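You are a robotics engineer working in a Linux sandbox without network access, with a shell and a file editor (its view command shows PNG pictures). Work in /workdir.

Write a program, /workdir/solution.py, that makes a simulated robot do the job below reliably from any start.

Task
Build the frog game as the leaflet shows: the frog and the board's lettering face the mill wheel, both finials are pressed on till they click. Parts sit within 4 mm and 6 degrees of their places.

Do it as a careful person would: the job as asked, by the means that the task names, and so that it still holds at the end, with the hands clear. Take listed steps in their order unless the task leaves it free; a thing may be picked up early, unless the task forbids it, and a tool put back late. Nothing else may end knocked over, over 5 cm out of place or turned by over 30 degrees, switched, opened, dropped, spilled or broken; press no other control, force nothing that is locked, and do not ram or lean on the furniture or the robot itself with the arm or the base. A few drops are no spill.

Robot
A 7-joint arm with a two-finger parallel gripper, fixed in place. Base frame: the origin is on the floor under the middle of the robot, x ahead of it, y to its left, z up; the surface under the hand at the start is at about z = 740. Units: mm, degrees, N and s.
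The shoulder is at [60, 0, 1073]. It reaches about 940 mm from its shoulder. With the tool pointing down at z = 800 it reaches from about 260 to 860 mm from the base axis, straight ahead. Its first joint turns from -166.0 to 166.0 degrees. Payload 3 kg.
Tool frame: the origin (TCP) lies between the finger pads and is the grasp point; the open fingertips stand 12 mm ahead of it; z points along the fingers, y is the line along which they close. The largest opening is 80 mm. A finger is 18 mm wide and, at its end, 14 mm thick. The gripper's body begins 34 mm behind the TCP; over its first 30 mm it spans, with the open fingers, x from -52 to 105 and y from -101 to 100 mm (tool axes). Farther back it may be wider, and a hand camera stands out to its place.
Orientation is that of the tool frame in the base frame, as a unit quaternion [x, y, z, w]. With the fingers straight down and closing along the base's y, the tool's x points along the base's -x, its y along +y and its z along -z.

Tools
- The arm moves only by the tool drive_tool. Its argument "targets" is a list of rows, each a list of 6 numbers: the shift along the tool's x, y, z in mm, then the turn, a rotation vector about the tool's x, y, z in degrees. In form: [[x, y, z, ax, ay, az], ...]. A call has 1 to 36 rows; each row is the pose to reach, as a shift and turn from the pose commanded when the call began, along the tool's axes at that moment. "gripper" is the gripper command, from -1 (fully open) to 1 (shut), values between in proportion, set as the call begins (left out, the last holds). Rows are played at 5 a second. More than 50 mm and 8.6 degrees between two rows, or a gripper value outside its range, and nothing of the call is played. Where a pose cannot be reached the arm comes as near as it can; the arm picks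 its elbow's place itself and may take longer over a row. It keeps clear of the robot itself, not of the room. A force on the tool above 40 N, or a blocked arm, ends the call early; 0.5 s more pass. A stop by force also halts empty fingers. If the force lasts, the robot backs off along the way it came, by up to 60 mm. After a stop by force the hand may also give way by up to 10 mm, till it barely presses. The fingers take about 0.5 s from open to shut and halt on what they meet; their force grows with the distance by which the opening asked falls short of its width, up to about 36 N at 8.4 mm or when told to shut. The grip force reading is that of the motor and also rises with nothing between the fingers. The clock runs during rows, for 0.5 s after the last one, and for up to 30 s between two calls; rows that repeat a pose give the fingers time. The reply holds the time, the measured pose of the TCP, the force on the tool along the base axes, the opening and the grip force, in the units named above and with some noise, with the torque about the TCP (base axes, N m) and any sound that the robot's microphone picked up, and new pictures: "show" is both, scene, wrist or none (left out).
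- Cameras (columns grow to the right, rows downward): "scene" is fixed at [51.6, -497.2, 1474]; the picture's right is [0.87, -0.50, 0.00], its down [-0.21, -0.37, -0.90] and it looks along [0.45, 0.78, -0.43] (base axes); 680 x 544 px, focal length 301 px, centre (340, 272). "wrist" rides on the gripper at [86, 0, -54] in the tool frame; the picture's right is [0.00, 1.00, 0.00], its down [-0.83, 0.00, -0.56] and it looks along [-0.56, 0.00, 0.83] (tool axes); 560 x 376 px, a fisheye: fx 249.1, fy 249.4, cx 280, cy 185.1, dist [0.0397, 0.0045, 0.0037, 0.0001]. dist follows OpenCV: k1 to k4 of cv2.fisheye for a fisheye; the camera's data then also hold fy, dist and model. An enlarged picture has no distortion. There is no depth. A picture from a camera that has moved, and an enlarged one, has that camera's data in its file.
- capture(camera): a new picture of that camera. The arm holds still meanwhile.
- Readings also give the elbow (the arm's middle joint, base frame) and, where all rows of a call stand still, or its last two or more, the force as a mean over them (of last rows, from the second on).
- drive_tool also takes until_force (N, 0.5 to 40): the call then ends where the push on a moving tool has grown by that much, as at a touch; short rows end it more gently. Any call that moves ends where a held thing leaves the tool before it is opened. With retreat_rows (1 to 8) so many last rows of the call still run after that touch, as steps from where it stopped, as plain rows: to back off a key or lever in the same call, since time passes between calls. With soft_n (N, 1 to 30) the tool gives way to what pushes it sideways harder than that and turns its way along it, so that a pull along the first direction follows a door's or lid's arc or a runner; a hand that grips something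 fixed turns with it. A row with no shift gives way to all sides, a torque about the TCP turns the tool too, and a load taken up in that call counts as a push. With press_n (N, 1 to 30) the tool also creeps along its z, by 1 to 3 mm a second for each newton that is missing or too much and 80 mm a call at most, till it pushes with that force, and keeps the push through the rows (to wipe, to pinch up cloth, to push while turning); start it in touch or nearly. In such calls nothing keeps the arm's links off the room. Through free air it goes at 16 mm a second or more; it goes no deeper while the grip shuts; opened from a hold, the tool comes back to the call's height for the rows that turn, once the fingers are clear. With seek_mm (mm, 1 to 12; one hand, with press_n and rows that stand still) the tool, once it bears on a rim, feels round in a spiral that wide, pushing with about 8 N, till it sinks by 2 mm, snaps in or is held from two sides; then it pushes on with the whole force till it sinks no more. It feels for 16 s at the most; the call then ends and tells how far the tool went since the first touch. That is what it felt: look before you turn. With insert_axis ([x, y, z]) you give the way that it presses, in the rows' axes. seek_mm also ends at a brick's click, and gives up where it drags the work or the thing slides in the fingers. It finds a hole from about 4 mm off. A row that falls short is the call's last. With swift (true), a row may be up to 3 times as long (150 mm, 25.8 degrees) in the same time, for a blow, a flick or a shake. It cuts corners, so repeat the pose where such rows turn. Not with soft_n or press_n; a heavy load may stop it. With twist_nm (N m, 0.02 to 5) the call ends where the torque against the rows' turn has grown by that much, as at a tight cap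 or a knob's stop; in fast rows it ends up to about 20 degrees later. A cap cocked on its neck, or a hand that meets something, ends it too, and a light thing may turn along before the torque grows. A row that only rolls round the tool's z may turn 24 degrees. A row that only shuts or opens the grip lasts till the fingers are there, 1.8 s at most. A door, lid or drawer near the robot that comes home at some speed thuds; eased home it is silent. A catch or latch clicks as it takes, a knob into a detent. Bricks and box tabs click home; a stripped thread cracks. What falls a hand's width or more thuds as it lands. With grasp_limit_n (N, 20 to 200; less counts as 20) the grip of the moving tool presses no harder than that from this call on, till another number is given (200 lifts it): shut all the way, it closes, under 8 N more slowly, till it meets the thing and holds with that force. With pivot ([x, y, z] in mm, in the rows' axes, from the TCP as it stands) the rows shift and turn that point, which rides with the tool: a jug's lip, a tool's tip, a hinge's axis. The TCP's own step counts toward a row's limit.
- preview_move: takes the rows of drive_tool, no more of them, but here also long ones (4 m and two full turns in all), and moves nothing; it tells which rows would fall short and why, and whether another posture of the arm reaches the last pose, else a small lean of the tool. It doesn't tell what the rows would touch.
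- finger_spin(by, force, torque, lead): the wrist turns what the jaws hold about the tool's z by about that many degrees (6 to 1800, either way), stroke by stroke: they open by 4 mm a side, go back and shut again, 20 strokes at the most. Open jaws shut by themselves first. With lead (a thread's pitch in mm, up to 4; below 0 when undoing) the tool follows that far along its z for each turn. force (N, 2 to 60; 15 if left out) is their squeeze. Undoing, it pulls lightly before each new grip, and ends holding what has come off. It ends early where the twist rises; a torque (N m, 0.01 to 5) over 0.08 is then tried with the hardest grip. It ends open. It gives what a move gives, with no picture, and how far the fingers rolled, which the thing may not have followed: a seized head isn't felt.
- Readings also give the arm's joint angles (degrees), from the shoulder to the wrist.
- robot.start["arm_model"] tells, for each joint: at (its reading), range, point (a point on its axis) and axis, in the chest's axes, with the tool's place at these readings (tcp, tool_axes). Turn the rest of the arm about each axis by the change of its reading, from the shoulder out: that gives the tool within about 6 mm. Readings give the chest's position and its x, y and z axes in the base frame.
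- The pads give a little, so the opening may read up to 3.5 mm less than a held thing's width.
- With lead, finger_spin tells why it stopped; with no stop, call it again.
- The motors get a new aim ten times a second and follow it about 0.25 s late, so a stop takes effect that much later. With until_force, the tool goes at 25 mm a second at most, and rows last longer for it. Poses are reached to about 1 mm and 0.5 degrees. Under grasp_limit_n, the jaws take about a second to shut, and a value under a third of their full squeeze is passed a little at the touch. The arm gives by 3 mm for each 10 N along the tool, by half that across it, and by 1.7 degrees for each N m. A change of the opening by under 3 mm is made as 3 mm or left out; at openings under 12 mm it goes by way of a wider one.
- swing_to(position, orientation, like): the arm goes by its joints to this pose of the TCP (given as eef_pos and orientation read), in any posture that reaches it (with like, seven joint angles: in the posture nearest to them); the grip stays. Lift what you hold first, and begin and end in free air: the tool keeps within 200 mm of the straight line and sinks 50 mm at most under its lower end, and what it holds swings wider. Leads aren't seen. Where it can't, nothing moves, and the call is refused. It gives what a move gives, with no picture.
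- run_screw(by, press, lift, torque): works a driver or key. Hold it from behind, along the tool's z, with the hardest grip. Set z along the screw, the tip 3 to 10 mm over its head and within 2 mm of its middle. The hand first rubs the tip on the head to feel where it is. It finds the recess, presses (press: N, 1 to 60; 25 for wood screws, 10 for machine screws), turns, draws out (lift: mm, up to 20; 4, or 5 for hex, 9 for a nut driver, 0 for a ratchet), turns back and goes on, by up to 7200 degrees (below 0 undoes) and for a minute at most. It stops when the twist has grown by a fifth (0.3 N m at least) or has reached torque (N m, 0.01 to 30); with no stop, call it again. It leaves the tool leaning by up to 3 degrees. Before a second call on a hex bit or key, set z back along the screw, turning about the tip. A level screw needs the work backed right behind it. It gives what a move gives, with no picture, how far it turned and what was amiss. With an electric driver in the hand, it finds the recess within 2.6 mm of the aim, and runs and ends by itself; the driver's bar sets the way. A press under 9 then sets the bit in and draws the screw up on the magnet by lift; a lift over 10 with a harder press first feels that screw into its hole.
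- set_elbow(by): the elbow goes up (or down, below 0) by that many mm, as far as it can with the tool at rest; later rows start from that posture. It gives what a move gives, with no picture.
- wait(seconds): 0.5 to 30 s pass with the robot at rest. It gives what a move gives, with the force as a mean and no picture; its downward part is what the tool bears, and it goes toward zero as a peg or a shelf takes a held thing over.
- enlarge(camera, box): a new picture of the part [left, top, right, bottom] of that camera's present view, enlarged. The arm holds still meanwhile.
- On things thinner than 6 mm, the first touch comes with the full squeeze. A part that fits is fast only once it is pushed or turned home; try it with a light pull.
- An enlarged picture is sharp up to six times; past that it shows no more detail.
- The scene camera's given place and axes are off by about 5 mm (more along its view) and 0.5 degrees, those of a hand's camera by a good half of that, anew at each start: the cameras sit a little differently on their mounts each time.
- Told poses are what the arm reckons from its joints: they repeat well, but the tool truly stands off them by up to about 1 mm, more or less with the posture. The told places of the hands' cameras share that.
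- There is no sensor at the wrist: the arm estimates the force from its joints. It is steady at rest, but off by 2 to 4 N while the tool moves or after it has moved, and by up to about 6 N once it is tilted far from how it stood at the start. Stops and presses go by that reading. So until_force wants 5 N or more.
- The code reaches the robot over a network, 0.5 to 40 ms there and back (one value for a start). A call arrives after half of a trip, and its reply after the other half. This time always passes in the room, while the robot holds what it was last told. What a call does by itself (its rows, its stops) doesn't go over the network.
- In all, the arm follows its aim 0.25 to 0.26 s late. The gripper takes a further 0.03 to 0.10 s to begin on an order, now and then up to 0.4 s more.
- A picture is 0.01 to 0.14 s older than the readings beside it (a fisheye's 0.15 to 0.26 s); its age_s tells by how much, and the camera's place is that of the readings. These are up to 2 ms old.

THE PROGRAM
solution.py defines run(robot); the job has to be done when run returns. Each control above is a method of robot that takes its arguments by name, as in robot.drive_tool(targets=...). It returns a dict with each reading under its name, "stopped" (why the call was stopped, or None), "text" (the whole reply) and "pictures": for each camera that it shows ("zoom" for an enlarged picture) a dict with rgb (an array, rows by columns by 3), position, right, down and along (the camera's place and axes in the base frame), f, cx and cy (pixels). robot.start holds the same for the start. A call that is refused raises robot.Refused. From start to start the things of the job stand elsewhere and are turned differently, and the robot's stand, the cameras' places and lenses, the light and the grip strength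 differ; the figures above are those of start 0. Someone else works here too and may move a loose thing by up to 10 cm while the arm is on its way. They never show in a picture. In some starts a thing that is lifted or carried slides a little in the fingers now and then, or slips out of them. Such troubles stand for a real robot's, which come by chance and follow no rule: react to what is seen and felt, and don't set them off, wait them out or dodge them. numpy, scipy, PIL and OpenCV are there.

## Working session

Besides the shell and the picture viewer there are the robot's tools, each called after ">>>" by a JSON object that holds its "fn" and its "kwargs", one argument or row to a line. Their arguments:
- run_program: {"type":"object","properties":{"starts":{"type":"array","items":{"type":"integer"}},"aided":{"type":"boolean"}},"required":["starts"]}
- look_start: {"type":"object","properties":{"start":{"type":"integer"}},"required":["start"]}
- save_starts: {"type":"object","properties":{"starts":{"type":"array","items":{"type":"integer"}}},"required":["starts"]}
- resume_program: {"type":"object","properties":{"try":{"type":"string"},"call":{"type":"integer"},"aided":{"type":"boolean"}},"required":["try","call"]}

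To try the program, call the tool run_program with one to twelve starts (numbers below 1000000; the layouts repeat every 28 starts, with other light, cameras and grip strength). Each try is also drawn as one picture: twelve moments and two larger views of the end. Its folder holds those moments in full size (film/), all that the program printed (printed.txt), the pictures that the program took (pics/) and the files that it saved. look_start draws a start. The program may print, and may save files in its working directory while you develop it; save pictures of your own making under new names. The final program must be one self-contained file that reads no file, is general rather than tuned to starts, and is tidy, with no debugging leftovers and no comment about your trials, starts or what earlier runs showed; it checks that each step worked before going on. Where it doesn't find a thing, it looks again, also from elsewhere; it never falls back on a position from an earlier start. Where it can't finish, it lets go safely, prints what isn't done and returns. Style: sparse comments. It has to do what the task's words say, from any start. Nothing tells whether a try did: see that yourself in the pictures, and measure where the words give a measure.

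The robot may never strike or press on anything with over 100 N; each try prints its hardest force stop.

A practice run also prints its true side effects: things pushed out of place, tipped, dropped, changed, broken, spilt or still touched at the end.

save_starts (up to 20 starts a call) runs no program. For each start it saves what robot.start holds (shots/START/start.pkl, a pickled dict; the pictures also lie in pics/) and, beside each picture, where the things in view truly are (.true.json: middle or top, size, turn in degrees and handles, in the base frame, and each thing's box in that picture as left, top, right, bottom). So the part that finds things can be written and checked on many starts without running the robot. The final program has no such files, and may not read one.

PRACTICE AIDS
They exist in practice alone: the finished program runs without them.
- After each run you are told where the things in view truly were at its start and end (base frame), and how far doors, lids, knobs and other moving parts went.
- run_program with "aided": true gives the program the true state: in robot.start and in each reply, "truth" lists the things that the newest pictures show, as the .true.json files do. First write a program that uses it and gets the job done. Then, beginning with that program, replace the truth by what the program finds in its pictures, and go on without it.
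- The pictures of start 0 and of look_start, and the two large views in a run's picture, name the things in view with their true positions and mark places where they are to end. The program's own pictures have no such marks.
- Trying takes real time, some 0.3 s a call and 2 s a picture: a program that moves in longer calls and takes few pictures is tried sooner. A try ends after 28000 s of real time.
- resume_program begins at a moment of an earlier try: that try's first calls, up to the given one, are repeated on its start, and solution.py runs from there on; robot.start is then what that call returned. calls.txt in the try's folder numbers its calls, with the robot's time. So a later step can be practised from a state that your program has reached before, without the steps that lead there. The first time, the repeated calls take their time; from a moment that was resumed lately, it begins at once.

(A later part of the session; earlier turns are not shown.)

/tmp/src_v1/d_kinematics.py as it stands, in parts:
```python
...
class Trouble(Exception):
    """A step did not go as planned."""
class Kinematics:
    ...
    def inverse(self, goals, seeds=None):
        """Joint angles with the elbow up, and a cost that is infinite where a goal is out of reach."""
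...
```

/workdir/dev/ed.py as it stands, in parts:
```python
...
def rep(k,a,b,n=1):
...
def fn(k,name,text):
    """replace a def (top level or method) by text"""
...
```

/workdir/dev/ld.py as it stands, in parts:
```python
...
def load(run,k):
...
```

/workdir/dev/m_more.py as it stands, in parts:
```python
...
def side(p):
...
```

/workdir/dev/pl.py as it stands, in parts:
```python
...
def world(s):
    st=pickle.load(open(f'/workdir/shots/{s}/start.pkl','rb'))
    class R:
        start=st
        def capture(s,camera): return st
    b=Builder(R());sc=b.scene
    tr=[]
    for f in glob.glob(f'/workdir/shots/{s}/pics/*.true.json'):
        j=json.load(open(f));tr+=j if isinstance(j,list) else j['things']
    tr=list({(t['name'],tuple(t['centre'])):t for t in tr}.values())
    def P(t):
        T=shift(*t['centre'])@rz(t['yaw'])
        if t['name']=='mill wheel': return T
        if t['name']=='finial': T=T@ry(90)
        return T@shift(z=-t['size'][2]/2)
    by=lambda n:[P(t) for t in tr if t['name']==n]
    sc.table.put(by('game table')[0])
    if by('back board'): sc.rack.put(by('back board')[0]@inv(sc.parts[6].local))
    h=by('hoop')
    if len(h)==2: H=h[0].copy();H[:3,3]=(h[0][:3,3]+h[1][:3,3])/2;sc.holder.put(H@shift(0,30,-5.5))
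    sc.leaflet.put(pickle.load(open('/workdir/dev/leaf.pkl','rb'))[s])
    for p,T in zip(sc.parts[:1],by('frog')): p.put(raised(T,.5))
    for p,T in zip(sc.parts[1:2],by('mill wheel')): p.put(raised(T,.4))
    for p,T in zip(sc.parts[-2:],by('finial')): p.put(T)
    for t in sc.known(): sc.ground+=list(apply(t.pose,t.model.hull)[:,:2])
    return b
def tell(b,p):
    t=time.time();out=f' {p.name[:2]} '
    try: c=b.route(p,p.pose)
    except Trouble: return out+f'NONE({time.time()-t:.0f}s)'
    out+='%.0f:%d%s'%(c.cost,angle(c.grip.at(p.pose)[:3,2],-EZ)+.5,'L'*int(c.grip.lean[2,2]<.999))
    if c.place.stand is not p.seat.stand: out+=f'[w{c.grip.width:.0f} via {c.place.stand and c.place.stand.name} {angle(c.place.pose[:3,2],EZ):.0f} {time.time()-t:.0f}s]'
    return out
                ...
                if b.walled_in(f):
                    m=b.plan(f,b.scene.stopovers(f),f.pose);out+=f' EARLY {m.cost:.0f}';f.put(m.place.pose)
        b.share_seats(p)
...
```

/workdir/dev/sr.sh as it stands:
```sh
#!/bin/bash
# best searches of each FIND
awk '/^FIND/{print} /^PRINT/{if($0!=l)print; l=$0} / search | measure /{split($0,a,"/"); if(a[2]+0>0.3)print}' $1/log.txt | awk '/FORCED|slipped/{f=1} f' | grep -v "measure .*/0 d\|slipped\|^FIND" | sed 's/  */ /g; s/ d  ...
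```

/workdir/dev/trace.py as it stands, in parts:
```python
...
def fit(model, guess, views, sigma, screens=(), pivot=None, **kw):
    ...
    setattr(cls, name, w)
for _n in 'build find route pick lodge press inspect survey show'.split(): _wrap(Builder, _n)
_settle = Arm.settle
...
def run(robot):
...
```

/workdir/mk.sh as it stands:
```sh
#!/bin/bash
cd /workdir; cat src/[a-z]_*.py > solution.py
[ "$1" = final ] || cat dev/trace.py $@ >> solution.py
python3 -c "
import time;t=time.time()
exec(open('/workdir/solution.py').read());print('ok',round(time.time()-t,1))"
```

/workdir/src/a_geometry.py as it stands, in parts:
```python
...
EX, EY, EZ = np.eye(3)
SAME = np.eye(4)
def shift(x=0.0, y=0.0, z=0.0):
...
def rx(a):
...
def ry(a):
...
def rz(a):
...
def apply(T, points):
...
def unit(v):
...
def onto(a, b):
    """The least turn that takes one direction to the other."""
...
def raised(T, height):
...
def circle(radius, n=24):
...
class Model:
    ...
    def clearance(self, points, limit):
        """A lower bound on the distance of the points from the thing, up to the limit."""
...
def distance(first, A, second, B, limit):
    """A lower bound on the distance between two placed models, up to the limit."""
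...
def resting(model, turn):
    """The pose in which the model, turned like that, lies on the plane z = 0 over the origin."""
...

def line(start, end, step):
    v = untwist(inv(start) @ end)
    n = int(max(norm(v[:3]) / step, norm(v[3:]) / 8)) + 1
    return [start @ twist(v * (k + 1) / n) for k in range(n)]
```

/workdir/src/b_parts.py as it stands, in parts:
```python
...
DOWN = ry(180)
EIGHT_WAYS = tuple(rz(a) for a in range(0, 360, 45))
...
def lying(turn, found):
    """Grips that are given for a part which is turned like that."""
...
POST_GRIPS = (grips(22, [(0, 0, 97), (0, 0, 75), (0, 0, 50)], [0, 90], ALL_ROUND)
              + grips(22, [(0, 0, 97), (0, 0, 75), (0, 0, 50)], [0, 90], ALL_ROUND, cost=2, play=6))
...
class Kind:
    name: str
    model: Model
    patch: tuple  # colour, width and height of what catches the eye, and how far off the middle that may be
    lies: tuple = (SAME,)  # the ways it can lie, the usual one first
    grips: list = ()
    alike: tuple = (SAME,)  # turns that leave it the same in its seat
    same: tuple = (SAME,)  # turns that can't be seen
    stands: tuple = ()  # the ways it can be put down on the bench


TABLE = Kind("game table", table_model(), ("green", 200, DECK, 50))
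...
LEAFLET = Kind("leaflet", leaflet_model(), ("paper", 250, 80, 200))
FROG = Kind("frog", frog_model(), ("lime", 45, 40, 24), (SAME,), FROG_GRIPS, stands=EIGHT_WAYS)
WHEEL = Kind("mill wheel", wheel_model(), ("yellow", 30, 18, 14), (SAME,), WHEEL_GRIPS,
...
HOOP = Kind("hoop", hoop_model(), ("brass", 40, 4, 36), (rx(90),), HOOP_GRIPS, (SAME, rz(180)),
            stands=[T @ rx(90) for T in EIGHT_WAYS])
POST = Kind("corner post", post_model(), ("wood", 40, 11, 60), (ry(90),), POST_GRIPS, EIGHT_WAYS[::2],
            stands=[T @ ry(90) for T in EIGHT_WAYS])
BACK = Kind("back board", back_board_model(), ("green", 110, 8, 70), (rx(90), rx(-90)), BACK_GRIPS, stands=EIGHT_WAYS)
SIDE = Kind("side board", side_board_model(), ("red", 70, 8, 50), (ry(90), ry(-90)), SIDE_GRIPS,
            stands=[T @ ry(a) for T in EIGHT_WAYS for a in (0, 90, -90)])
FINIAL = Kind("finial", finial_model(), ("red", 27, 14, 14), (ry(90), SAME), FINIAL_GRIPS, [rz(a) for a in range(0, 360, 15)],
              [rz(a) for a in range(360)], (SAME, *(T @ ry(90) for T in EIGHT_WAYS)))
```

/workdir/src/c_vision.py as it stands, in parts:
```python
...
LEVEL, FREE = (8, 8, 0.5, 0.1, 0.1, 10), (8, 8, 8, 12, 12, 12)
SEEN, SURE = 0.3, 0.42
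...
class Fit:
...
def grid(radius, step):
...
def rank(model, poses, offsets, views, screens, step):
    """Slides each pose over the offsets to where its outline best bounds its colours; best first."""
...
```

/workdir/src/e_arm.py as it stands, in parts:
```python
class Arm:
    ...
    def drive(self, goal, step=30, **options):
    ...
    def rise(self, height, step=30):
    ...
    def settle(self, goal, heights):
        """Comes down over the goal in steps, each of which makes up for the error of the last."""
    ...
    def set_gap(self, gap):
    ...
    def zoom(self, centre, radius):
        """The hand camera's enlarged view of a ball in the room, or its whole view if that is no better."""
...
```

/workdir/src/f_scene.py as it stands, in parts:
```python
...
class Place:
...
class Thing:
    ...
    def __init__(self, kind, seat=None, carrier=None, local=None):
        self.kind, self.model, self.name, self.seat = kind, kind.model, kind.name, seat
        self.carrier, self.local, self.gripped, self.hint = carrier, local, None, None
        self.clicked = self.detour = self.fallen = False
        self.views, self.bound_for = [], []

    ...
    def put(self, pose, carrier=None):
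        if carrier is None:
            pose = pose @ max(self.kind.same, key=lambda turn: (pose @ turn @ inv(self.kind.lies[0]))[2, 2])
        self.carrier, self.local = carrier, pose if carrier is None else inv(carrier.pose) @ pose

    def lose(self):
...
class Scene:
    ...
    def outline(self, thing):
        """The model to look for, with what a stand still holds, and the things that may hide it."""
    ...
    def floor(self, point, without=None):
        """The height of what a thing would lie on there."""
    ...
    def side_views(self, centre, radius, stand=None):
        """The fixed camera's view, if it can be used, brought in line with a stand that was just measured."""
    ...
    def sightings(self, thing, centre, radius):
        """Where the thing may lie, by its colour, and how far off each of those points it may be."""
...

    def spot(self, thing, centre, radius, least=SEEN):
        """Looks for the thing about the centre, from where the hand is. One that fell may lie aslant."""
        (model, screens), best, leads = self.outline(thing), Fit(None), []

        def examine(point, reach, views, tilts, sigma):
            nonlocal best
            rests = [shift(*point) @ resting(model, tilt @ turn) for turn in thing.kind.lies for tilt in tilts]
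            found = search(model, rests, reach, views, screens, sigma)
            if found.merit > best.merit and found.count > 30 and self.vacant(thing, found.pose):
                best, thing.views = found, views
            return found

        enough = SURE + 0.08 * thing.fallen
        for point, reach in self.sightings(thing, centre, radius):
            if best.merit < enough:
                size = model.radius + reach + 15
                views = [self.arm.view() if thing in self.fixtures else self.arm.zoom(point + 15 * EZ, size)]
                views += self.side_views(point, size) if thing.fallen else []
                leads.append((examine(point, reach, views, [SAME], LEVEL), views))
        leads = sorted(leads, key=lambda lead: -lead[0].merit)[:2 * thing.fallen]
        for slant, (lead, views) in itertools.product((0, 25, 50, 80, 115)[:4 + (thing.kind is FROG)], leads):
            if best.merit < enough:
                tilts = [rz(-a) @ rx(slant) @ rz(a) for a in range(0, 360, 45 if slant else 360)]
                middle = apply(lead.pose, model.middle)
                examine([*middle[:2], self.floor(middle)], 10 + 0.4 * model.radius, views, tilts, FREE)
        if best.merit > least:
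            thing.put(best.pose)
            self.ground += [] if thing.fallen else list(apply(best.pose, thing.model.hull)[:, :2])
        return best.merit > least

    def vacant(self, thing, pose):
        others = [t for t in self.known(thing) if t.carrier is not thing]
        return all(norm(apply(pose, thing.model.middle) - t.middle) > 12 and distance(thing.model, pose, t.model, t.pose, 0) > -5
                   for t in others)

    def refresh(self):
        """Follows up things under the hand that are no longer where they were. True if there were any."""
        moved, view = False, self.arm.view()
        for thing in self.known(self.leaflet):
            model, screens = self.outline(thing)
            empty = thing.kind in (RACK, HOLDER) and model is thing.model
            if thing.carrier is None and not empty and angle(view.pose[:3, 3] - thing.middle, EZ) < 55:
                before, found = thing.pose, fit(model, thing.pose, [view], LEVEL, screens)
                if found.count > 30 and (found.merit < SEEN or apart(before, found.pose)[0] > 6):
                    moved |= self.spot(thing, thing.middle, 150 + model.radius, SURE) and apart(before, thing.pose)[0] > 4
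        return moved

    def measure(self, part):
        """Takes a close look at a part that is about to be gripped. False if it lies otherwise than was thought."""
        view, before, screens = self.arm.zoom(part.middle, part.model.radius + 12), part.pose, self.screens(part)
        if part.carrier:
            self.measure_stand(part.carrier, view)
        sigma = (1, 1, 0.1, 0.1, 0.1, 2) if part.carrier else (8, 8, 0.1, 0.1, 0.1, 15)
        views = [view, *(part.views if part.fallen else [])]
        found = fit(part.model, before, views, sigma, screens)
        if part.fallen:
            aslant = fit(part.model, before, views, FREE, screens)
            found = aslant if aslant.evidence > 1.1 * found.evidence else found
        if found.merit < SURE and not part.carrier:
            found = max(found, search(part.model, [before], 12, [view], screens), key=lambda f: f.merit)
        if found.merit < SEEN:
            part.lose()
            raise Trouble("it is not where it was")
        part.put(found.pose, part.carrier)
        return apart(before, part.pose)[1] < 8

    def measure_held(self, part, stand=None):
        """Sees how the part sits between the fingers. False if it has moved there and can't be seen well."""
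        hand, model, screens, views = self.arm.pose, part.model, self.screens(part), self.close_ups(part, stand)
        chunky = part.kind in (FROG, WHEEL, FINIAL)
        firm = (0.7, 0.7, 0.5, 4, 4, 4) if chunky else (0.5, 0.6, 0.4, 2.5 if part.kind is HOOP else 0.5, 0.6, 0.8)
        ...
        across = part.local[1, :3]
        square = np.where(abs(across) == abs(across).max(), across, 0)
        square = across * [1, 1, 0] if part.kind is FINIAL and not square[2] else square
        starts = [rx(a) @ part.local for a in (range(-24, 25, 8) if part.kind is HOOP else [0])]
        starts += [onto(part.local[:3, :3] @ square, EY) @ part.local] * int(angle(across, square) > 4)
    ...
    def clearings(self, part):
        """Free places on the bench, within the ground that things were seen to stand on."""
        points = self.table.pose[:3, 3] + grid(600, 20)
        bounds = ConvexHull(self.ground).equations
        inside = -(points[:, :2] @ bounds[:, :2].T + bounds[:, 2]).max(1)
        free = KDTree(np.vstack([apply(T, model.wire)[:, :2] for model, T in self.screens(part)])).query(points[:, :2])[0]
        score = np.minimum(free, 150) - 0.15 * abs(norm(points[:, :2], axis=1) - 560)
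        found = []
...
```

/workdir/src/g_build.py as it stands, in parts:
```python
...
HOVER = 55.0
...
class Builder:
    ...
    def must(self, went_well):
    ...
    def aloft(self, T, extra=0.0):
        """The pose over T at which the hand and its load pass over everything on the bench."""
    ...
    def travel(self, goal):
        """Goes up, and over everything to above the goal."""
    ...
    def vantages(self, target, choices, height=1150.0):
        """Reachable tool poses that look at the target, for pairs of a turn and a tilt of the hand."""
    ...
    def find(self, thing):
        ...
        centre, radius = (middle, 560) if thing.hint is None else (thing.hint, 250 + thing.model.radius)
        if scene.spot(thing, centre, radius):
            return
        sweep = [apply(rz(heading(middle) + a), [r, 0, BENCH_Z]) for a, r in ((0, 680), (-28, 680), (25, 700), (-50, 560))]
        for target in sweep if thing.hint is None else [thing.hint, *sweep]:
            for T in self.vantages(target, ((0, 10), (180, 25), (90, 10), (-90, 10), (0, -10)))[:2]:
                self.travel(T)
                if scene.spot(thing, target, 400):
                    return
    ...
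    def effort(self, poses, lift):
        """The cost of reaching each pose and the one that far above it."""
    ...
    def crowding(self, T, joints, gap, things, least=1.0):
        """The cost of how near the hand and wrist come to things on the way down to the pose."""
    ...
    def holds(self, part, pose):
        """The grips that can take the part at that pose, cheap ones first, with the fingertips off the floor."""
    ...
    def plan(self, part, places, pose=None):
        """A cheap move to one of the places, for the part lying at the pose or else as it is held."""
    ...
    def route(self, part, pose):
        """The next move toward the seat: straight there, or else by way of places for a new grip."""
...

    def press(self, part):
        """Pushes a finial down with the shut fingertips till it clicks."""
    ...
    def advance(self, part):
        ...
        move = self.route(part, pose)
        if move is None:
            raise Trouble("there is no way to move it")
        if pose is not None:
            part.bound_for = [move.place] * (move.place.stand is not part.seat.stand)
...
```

```bash
cd /workdir && cat > /tmp/e.py <<'E'
import sys;sys.path.insert(0,'/workdir/dev')
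from ed import *
rep('a','''def line(start, end, step):''','''def nearest_axis(v):
    return np.sign(v) * (np.arange(3) == abs(v).argmax())


def levelled(model, T, floor):
    """The nearest pose in which the model lies square on a floor at that height."""
    turn = onto(T[:3, :3] @ nearest_axis(T[2, :3]), EZ) @ T
    return shift(*apply(T, model.middle)[:2], floor) @ resting(model, turn)


def line(start, end, step):''')
rep('b','''    stands: tuple = ()  # the ways it can be put down on the bench
''','''    stands: tuple = ()  # the ways it can be put down on the bench
    cores: tuple = ((0, 0, 0),)  # points over which a fingertip can press on it
''')
rep('b','''FROG_GRIPS, stands=EIGHT_WAYS)''','''FROG_GRIPS, stands=EIGHT_WAYS, cores=[(0, 0, 35)])''')
rep('b','''            stands=[T @ rx(90) for T in EIGHT_WAYS])''','''            stands=[T @ rx(90) for T in EIGHT_WAYS], cores=[(0, 0, 62.7), (-26, 0, 30), (26, 0, 30)])''')
rep('b','''(ry(90),), POST_GRIPS''','''(ry(90), SAME), POST_GRIPS''')
rep('b','''            stands=[T @ ry(90) for T in EIGHT_WAYS])''','''            stands=[T @ ry(90) for T in EIGHT_WAYS], cores=[(0, 0, z) for z in (65, 32, 100)])''')
rep('b','''BACK_GRIPS, stands=EIGHT_WAYS)''','''BACK_GRIPS,
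            stands=EIGHT_WAYS, cores=[(x, 0, 55) for x in (0, -70, 70)])''')
rep('b','''for a in (0, 90, -90)])''','''for a in (0, 90, -90)], cores=[(0, 12, 38), (0, -45, 25), (0, 60, 25), (0, 60, 70)])''')
rep('b','''(SAME, *(T @ ry(90) for T in EIGHT_WAYS)))''','''(SAME, *(T @ ry(90) for T in EIGHT_WAYS)), [(0, 0, 22)])''')
fn('c','search','''
def triangulate(model, T, views, sigma, screens):
    """Fits the model in all views, starting from a fit in the first that may be off in depth."""
    ray = unit(apply(T, model.middle) - views[0].pose[:3, 3])
    depths = np.outer([0] if sigma is LEVEL else range(-70, 40, 2), ray)
    return fit(model, rank(model, [T], depths, views, screens, 3)[0][1], views, sigma, screens, reaches=(8, 5, 3, 2, 1, 0.6))


def search(model, rests, radius, views, screens, sigma=LEVEL):
    """The best fit of the model within the radius of one of the poses, turned any way about the vertical."""
    step = np.clip(model.radius / 18, 2.5, 10)
    yaws = np.linspace(0, 360, 4 * int(np.clip(0.7 * model.radius / step, 4, 12)), endpoint=False)
    middles = [apply(T, model.middle) for T in rests]
    poses = [shift(*p) @ rz(a) @ shift(*-p) @ T for T, p in zip(rests, middles) for a in yaws]
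    ranked = rank(model, poses, grid(radius, step), views[:1], screens, step)[:6 if sigma is LEVEL else 14]
    fits = [fit(model, T, views[:1], sigma, screens, reaches=(2 * step, 1.5 * step, step, 2, 1, 0.6)) for _, T in ranked]
    if views[1:]:
        fits = [triangulate(model, f.pose, views, sigma, screens) for f in fits]
    return max(fits, key=lambda f: f.evidence)
''')
rep('f','''        self.views, self.bound_for = [], []''','''        self.views, self.leads, self.bound_for = [], [], []''')
fn('f','spot','''
    def spot(self, thing, centre, radius, least=SEEN):
        """Looks for the thing about the centre, from where the hand is."""
        if thing.fallen:
            return self.spot_in_slot(thing) or self.follow_leads(thing) or self.gather_leads(thing, centre, radius)
        (model, screens), best = self.outline(thing), Fit(None)
        for point, reach in self.sightings(thing, centre, radius):
            if best.merit < SURE:
                view = self.arm.view() if thing in self.fixtures else self.arm.zoom(point + 15 * EZ, model.radius + reach + 15)
                found = search(model, [shift(*point) @ resting(model, turn) for turn in thing.kind.lies], reach, [view], screens)
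                if found.merit > best.merit and found.count > 30 and self.vacant(thing, found.pose):
                    best = found
        if best.merit > least:
            thing.put(best.pose)
            self.ground += list(apply(best.pose, thing.model.hull)[:, :2])
        return best.merit > least

    def spot_in_slot(self, part):
        """Sees whether a part that fell has dropped into a slot or its seat below."""
        model, screens = part.model, self.screens(part)
        places = [p for p in [part.seat, *self.free_slots(part)] if p.stand.pose is not None
                  and norm((apply(p.pose, model.middle) - part.hint)[:2]) < 40]
        if not places:
            return False
        middle = apply(places[0].pose, model.middle)
        views = [self.arm.zoom(middle, model.radius + 45), *self.side_views(middle, model.radius + 45)]
        fits = []
        for place in places:
            slides = np.outer(range(-28, 29, 2) if place.stand is self.rack else [0], place.stand.pose[:3, 1])
            T = rank(model, [place.pose @ turn for turn in part.kind.alike], slides, views, screens, 2)[0][1]
            fits.append(fit(model, T, views, (1, 1, 0.5, 1, 1, 1), screens))
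        found, place = max(zip(fits, places), key=lambda pair: pair[0].evidence)
        if found.merit > SURE and found.count > 60:
            part.put(found.pose, place.stand)
            part.fallen = False
        return not part.fallen

    def gather_leads(self, part, centre, radius):
        """Notes where a part that fell seems to lie, flat or aslant, to be checked from another side."""
        model, screens, leads = part.model, self.screens(part), []

        def examine(point, reach, views, tilts, sigma):
            rests = [shift(*point) @ resting(model, tilt @ turn) for turn in part.kind.lies for tilt in tilts]
            leads.append((search(model, rests, reach, views, screens, sigma), views))
            leads.sort(key=lambda lead: -lead[0].evidence * (0.2 + self.vacant(part, lead[0].pose)))

        def unsure():
            return not (leads and leads[0][0].merit > SURE and leads[0][0].evidence > 45 and self.vacant(part, leads[0][0].pose))

        for point, reach in self.sightings(part, centre, radius):
            if unsure():
                size = model.radius + reach + 15
                examine(point, reach, [self.arm.zoom(point + 15 * EZ, size), *self.side_views(point, size)], [SAME], LEVEL)
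        for slant, (lead, views) in itertools.product((0, 25, 50, 80, 115)[:4 + (part.kind is FROG)], leads[:2]):
            if unsure():
                tilts = [rz(-a) @ rx(slant) @ rz(a) for a in range(0, 360, 45 if slant else 360)]
                middle = apply(lead.pose, model.middle)
                examine([*middle[:2], self.floor(middle)], 10 + 0.4 * model.radius, views, tilts, FREE)
        part.leads += [lead for lead in leads[:3] if lead[0].merit > 0.24]
        return False

    def follow_leads(self, part):
        model, screens, leads, part.leads = part.model, self.screens(part), part.leads, []
        for lead, views in sorted(leads, key=lambda lead: -lead[0].evidence):
            view = self.arm.zoom(apply(lead.pose, model.middle), model.radius + 25)
            found = self.rest(part, triangulate(model, lead.pose, [*views, view], FREE, screens), [*views, view])
            check = fit(model, found.pose, [view], (0.4,) * 6, screens, reaches=(1.5, 0.8, 0.6))
            if check.count < 45:
                part.leads.append((lead, views))
            elif min(found.merit, check.merit) > SEEN and found.evidence > 40 and self.vacant(part, found.pose):
                part.put(found.pose)
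                part.views = [*views, view]
                return True
        return False

    def rest(self, part, aslant, views):
        """The fit of the part lying flat, unless the views clearly favour the one aslant."""
        flat = levelled(part.model, part.kind.usual(aslant.pose), self.floor(apply(aslant.pose, part.model.middle)))
        found = fit(part.model, flat, views, LEVEL, self.screens(part))
        return aslant if aslant.evidence > 1.2 * found.evidence else found
''')
rep('f','''        if carrier is None:
            pose = pose @ max(self.kind.same, key=lambda turn: (pose @ turn @ inv(self.kind.lies[0]))[2, 2])
        self.carrier, self.local = carrier, pose if carrier is None else inv(carrier.pose) @ pose
''','''        self.carrier, self.local = carrier, self.kind.usual(pose) if carrier is None else inv(carrier.pose) @ pose
''')
rep('b','''  # points over which a fingertip can press on it
''','''  # points over which a fingertip can press on it

    def usual(self, pose):
        """Of the poses that look the same, the one nearest to the usual way of lying."""
        return pose @ max(self.same, key=lambda turn: pose[2, :3] @ turn[:3, :3] @ self.lies[0][2, :3])
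''')
rep('f','''        views = [view, *(part.views if part.fallen else [])]
        found = fit(part.model, before, views, sigma, screens)
        if part.fallen:
            aslant = fit(part.model, before, views, FREE, screens)
            found = aslant if aslant.evidence > 1.1 * found.evidence else found
        if found.merit < SURE and not part.carrier:
            found = max(found, search(part.model, [before], 12, [view], screens), key=lambda f: f.merit)
''','''        if part.fallen:
            views = [view, *part.views]
            part.put(self.rest(part, fit(part.model, before, views, FREE, screens), views).pose)
        found = fit(part.model, part.pose, [view], sigma, screens)
        if found.merit < SURE and not part.carrier:
            turned = search(part.model, [before], 12, [view], screens)
            found = turned if turned.evidence > 1.25 * found.evidence else found
''')
rep('f','''        square = np.where(abs(across) == abs(across).max(), across, 0)
        square = across * [1, 1, 0] if part.kind is FINIAL and not square[2] else square
''','''        square = across * [1, 1, 0] if part.kind is FINIAL and abs(across[2]) < 0.7 else nearest_axis(across)
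''')
rep('f','''            if thing.carrier is None and not empty and angle''','''            if not (thing.carrier or empty or thing.fallen) and angle''')
fn('f','stopovers','''
    def is_free(self, part, place):
        return all(distance(part.model, place.pose, *other, 15) >= 15 for other in self.screens(part, place.stand))

    def free_slots(self, part):
        return [p for kind, p in self.slots if kind is part.kind and p.stand.pose is not None and self.is_free(part, p)]

    def stopovers(self, part):
        places = [Place(None, shift(*p) @ resting(part.model, turn), 0, 3.0) for p in self.clearings(part) for turn in part.kind.stands]
        return self.free_slots(part) + [p for p in places if self.is_free(part, p)]

    def inland(self, points):
        """How far the points lie within the ground that things were seen to stand on."""
        bounds = ConvexHull(self.ground).equations
        return -(points[..., :2] @ bounds[:, :2].T + bounds[:, 2]).max(-1)

    def elbow_room(self, part, points):
        return KDTree(np.vstack([apply(T, model.wire)[:, :2] for model, T in self.screens(part)])).query(points[..., :2])[0]
''')
rep('f','''        """Free places on the bench, within the ground that things were seen to stand on."""
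''','')
rep('f','''        bounds = ConvexHull(self.ground).equations
        inside = -(points[:, :2] @ bounds[:, :2].T + bounds[:, 2]).max(1)
        free = KDTree(np.vstack([apply(T, model.wire)[:, :2] for model, T in self.screens(part)])).query(points[:, :2])[0]
''','''        inside, free = self.inland(points), self.elbow_room(part, points)
''')
rep('g','''        if scene.spot(thing, centre, radius):
            return
''','''        thing.leads = []
        if scene.spot(thing, centre, radius):
            return
''')
rep('g','''            for T in self.vantages(target, ((0, 10), (180, 25), (90, 10), (-90, 10), (0, -10)))[:2]:
                self.travel(T)
''','''            for T in self.vantages(target, ((0, 10), (180, 25), (90, 10), (-90, 10), (0, -10)))[:4 if target is thing.hint else 2]:
                self.travel(T)
''')
rep('g','''    def press(self, part):''','''    def ways_out(self, part):
        """Level shifts along which a part can slide, first those after which it can be gripped."""
        scene, model, pose = self.scene, part.model, part.pose
        others = [(m, T, min(distance(model, pose, m, T, 3), 3) - 2) for m, T in scene.screens(part)]
        ways = []
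        for direction in circle(1, 24):
            for length in range(10, 151, 10):
                way = length * direction
                if scene.inland(part.middle + way) < min(scene.inland(part.middle), 0) - 1:
                    break
                if any(distance(model, shift(*way) @ pose, m, T, 3) < least for m, T, least in others):
                    break
                ways += [way] * (length in (20, 40, 70, 110, 150))

        def gain(way):
            end = part.middle + way
            return min(scene.elbow_room(part, end), 120) - 0.25 * norm(way) - max(0, norm(end[:2]) - 800)

        ways.sort(key=gain, reverse=True)
        for way in ways[:25]:
            end = levelled(model, shift(*way) @ pose, scene.floor(part.middle + way))
            if next(self.holds(part, end), None):
                yield way
        yield from ways[:25]

    def drag(self, part):
        """Slides a part that can't be gripped where it is, with the shut fingertips on top of it."""
        arm, scene, pose, others, touches = self.arm, self.scene, part.pose, self.scene.screens(part), []
        for k, core in enumerate(apply(pose, part.kind.cores)):
            crown = next(p for h in range(200) if part.model.clearance(apply(inv(pose), [p := core + h * EZ]), 1) > 0)
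            touches += [(k + abs(tilt) / 30, shift(*crown) @ rz(a) @ DOWN @ ry(tilt) @ shift(9 * np.sign(tilt), 0, -12))
                        for a in range(0, 360, 15) for tilt in (0, 15, -15, 30, -30, 45, -45)]
        extra, poses = zip(*touches)
        joints, costs = self.effort(poses, HOVER)
        costs += [e + self.crowding(T, q, 0, others) if np.isfinite(c) else c for e, T, q, c in zip(extra, poses, joints, costs)]
        choices = np.argsort(costs)[:min(40, np.isfinite(costs).sum())]
        for way, k in ((way, k) for way in (self.ways_out(part) if len(choices) else ()) for k in choices):
            path = line(poses[k], shift(*way) @ poses[k], 20)
            if all(c + self.crowding(T, q, 0, others) < np.inf for T, q, c in zip(path, *self.kinematics.inverse(path, joints[k]))):
                break
        else:
            part.lose()
            raise Trouble("there is no way to get at it")
        self.travel(poses[k])
        self.must(arm.drive(raised(poses[k], HOVER), 12, gripper=0))
        if not scene.measure(part):
            return
        touch = shift(*part.middle - apply(pose, part.model.middle)) @ poses[k]
        arm.set_gap(0)
        self.must(arm.settle(touch, (35, 20)))
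        arm.drive(raised(touch, -10), 1.5, until_force=6)
        arm.drive(shift(*way) @ arm.pose, 4.5, press_n=7, insert_axis=(-arm.pose[2, :3]).tolist())
        part.put(shift(*way) @ part.pose)
        part.lose()
        self.must(arm.rise(HOVER, 10))
        arm.drive(self.aloft(arm.pose), gripper=-1)

    def press(self, part):''')
rep('g','''        if move is None:
            raise Trouble("there is no way to move it")
''','''        if move is None and pose is not None:
            return self.drag(part)
        move = move or self.plan(part, scene.stopovers(part))
        if move is None:
            raise Trouble("there is no place to put it")
''')
rep('g','''            part.lose()
            raise Trouble("it slipped out of the fingers")''','''            part.lose()
            self.arm.set_gap(80 if self.aloft(self.arm.pose)[2, 3] < self.arm.pose[2, 3] + 20 else 20)
            raise Trouble("it slipped out of the fingers")''')
rep('dev/trace.py',"survey show'","survey show drag'")
rep('dev/pl.py','''    try: c=b.route(p,p.pose)
    except Trouble: return''','''    c=b.route(p,p.pose)
    if not c: return''')
rep('dev/pl.py','''def tell(b,p):''','''def state(run,k):
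    d=load(run,k);b=world(int(run.split('start')[1])%28);sc=b.scene
    for t,(n,T) in zip(sc.fixtures+sc.parts,d['things']):
        t.carrier=None;t.local=T
    return b,d
def tell(b,p):''')
E
python3 /tmp/e.py && ./mk.sh dev/x_drop.py && dev/sr.sh runs/020_start68 | grep -A4 "FORCED side"; dev/sr.sh runs/020_start62 | tail -5
```

```text
[0] ok 0.8
PRINT FORCED side board
 FIT261 search side board q=0.64/0.45 n=210 [202. 645. 744.] 41/90 d tr [ 17. -16.3 9.9] 130/111
 FIT262 search side board q=0.63/0.45 n=216 [202. 646. 744.] 48/90 d tr [ 16.6 -16.8 9.8] 130/111
 FIT265 search side board q=0.61/0.47 n=236 [206. 652. 753.] 40/90 d tr [ 12.8 -22.5 1.4] 130/111
 FIT266 search side board q=0.85/0.57 n=238 [218. 628. 744.] 130/104 d tr [1. 1.5 9.8] 130/111
PRINT FORCED corner post
 FIT176 search corner post q=0.67/0.43 n=259 [749. 794. 765.] 18/78 d tr [-110.3 -282.4 37.1] -46/0
 FIT178 search corner post q=0.70/0.43 n=276 [744. 777. 786.] -137/143 d tr [-105.1 -264.8 16.1] -46/0
PRINT corner post: there is no way to move it
PRINT end 594s real 839s cpu 388s
```

```bash
cd /workdir && ls && wc -l src/*.py dev/*.py && cat mk.sh && ls runs | tail -20
```

```text
dev
fv.sh
lg.sh
log.txt
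mk.sh
mont.py
pics
runs
shots
solution.py
src
start0
v
   216 src/a_geometry.py
   210 src/b_parts.py
   290 src/c_vision.py
    65 src/d_kinematics.py
    97 src/e_arm.py
   325 src/f_scene.py
   452 src/g_build.py
    49 dev/base0.py
    21 dev/col.py
    31 dev/colours.py
    27 dev/det.py
    16 dev/ed.py
    19 dev/held.py
    25 dev/ld.py
    45 dev/m_more.py
    43 dev/m_parts.py
    30 dev/m_table.py
    52 dev/pl.py
    11 dev/res.py
    66 dev/shape.py
    13 dev/st.py
    21 dev/t.py
    21 dev/t1.py
    18 dev/t2.py
    19 dev/top.py
   101 dev/trace.py
    22 dev/tri.py
    15 dev/vm.py
    20 dev/x_drop.py
    11 dev/x_side.py
  2351 total
#!/bin/bash
cd /workdir; cat src/[a-z]_*.py > solution.py
[ "$1" = final ] || cat dev/trace.py $@ >> solution.py
python3 -c "
import time;t=time.time()
exec(open('/workdir/solution.py').read());print('ok',round(time.time()-t,1))"
013_start4
014_start0
015_start30
015_start33
015_start41
016_start29
016_start31
016_start34
016_start36
016_start37
016_start38
016_start39
016_start40
016_start42
016_start43
017_start31
019_start37
020_start57
020_start62
020_start68
```

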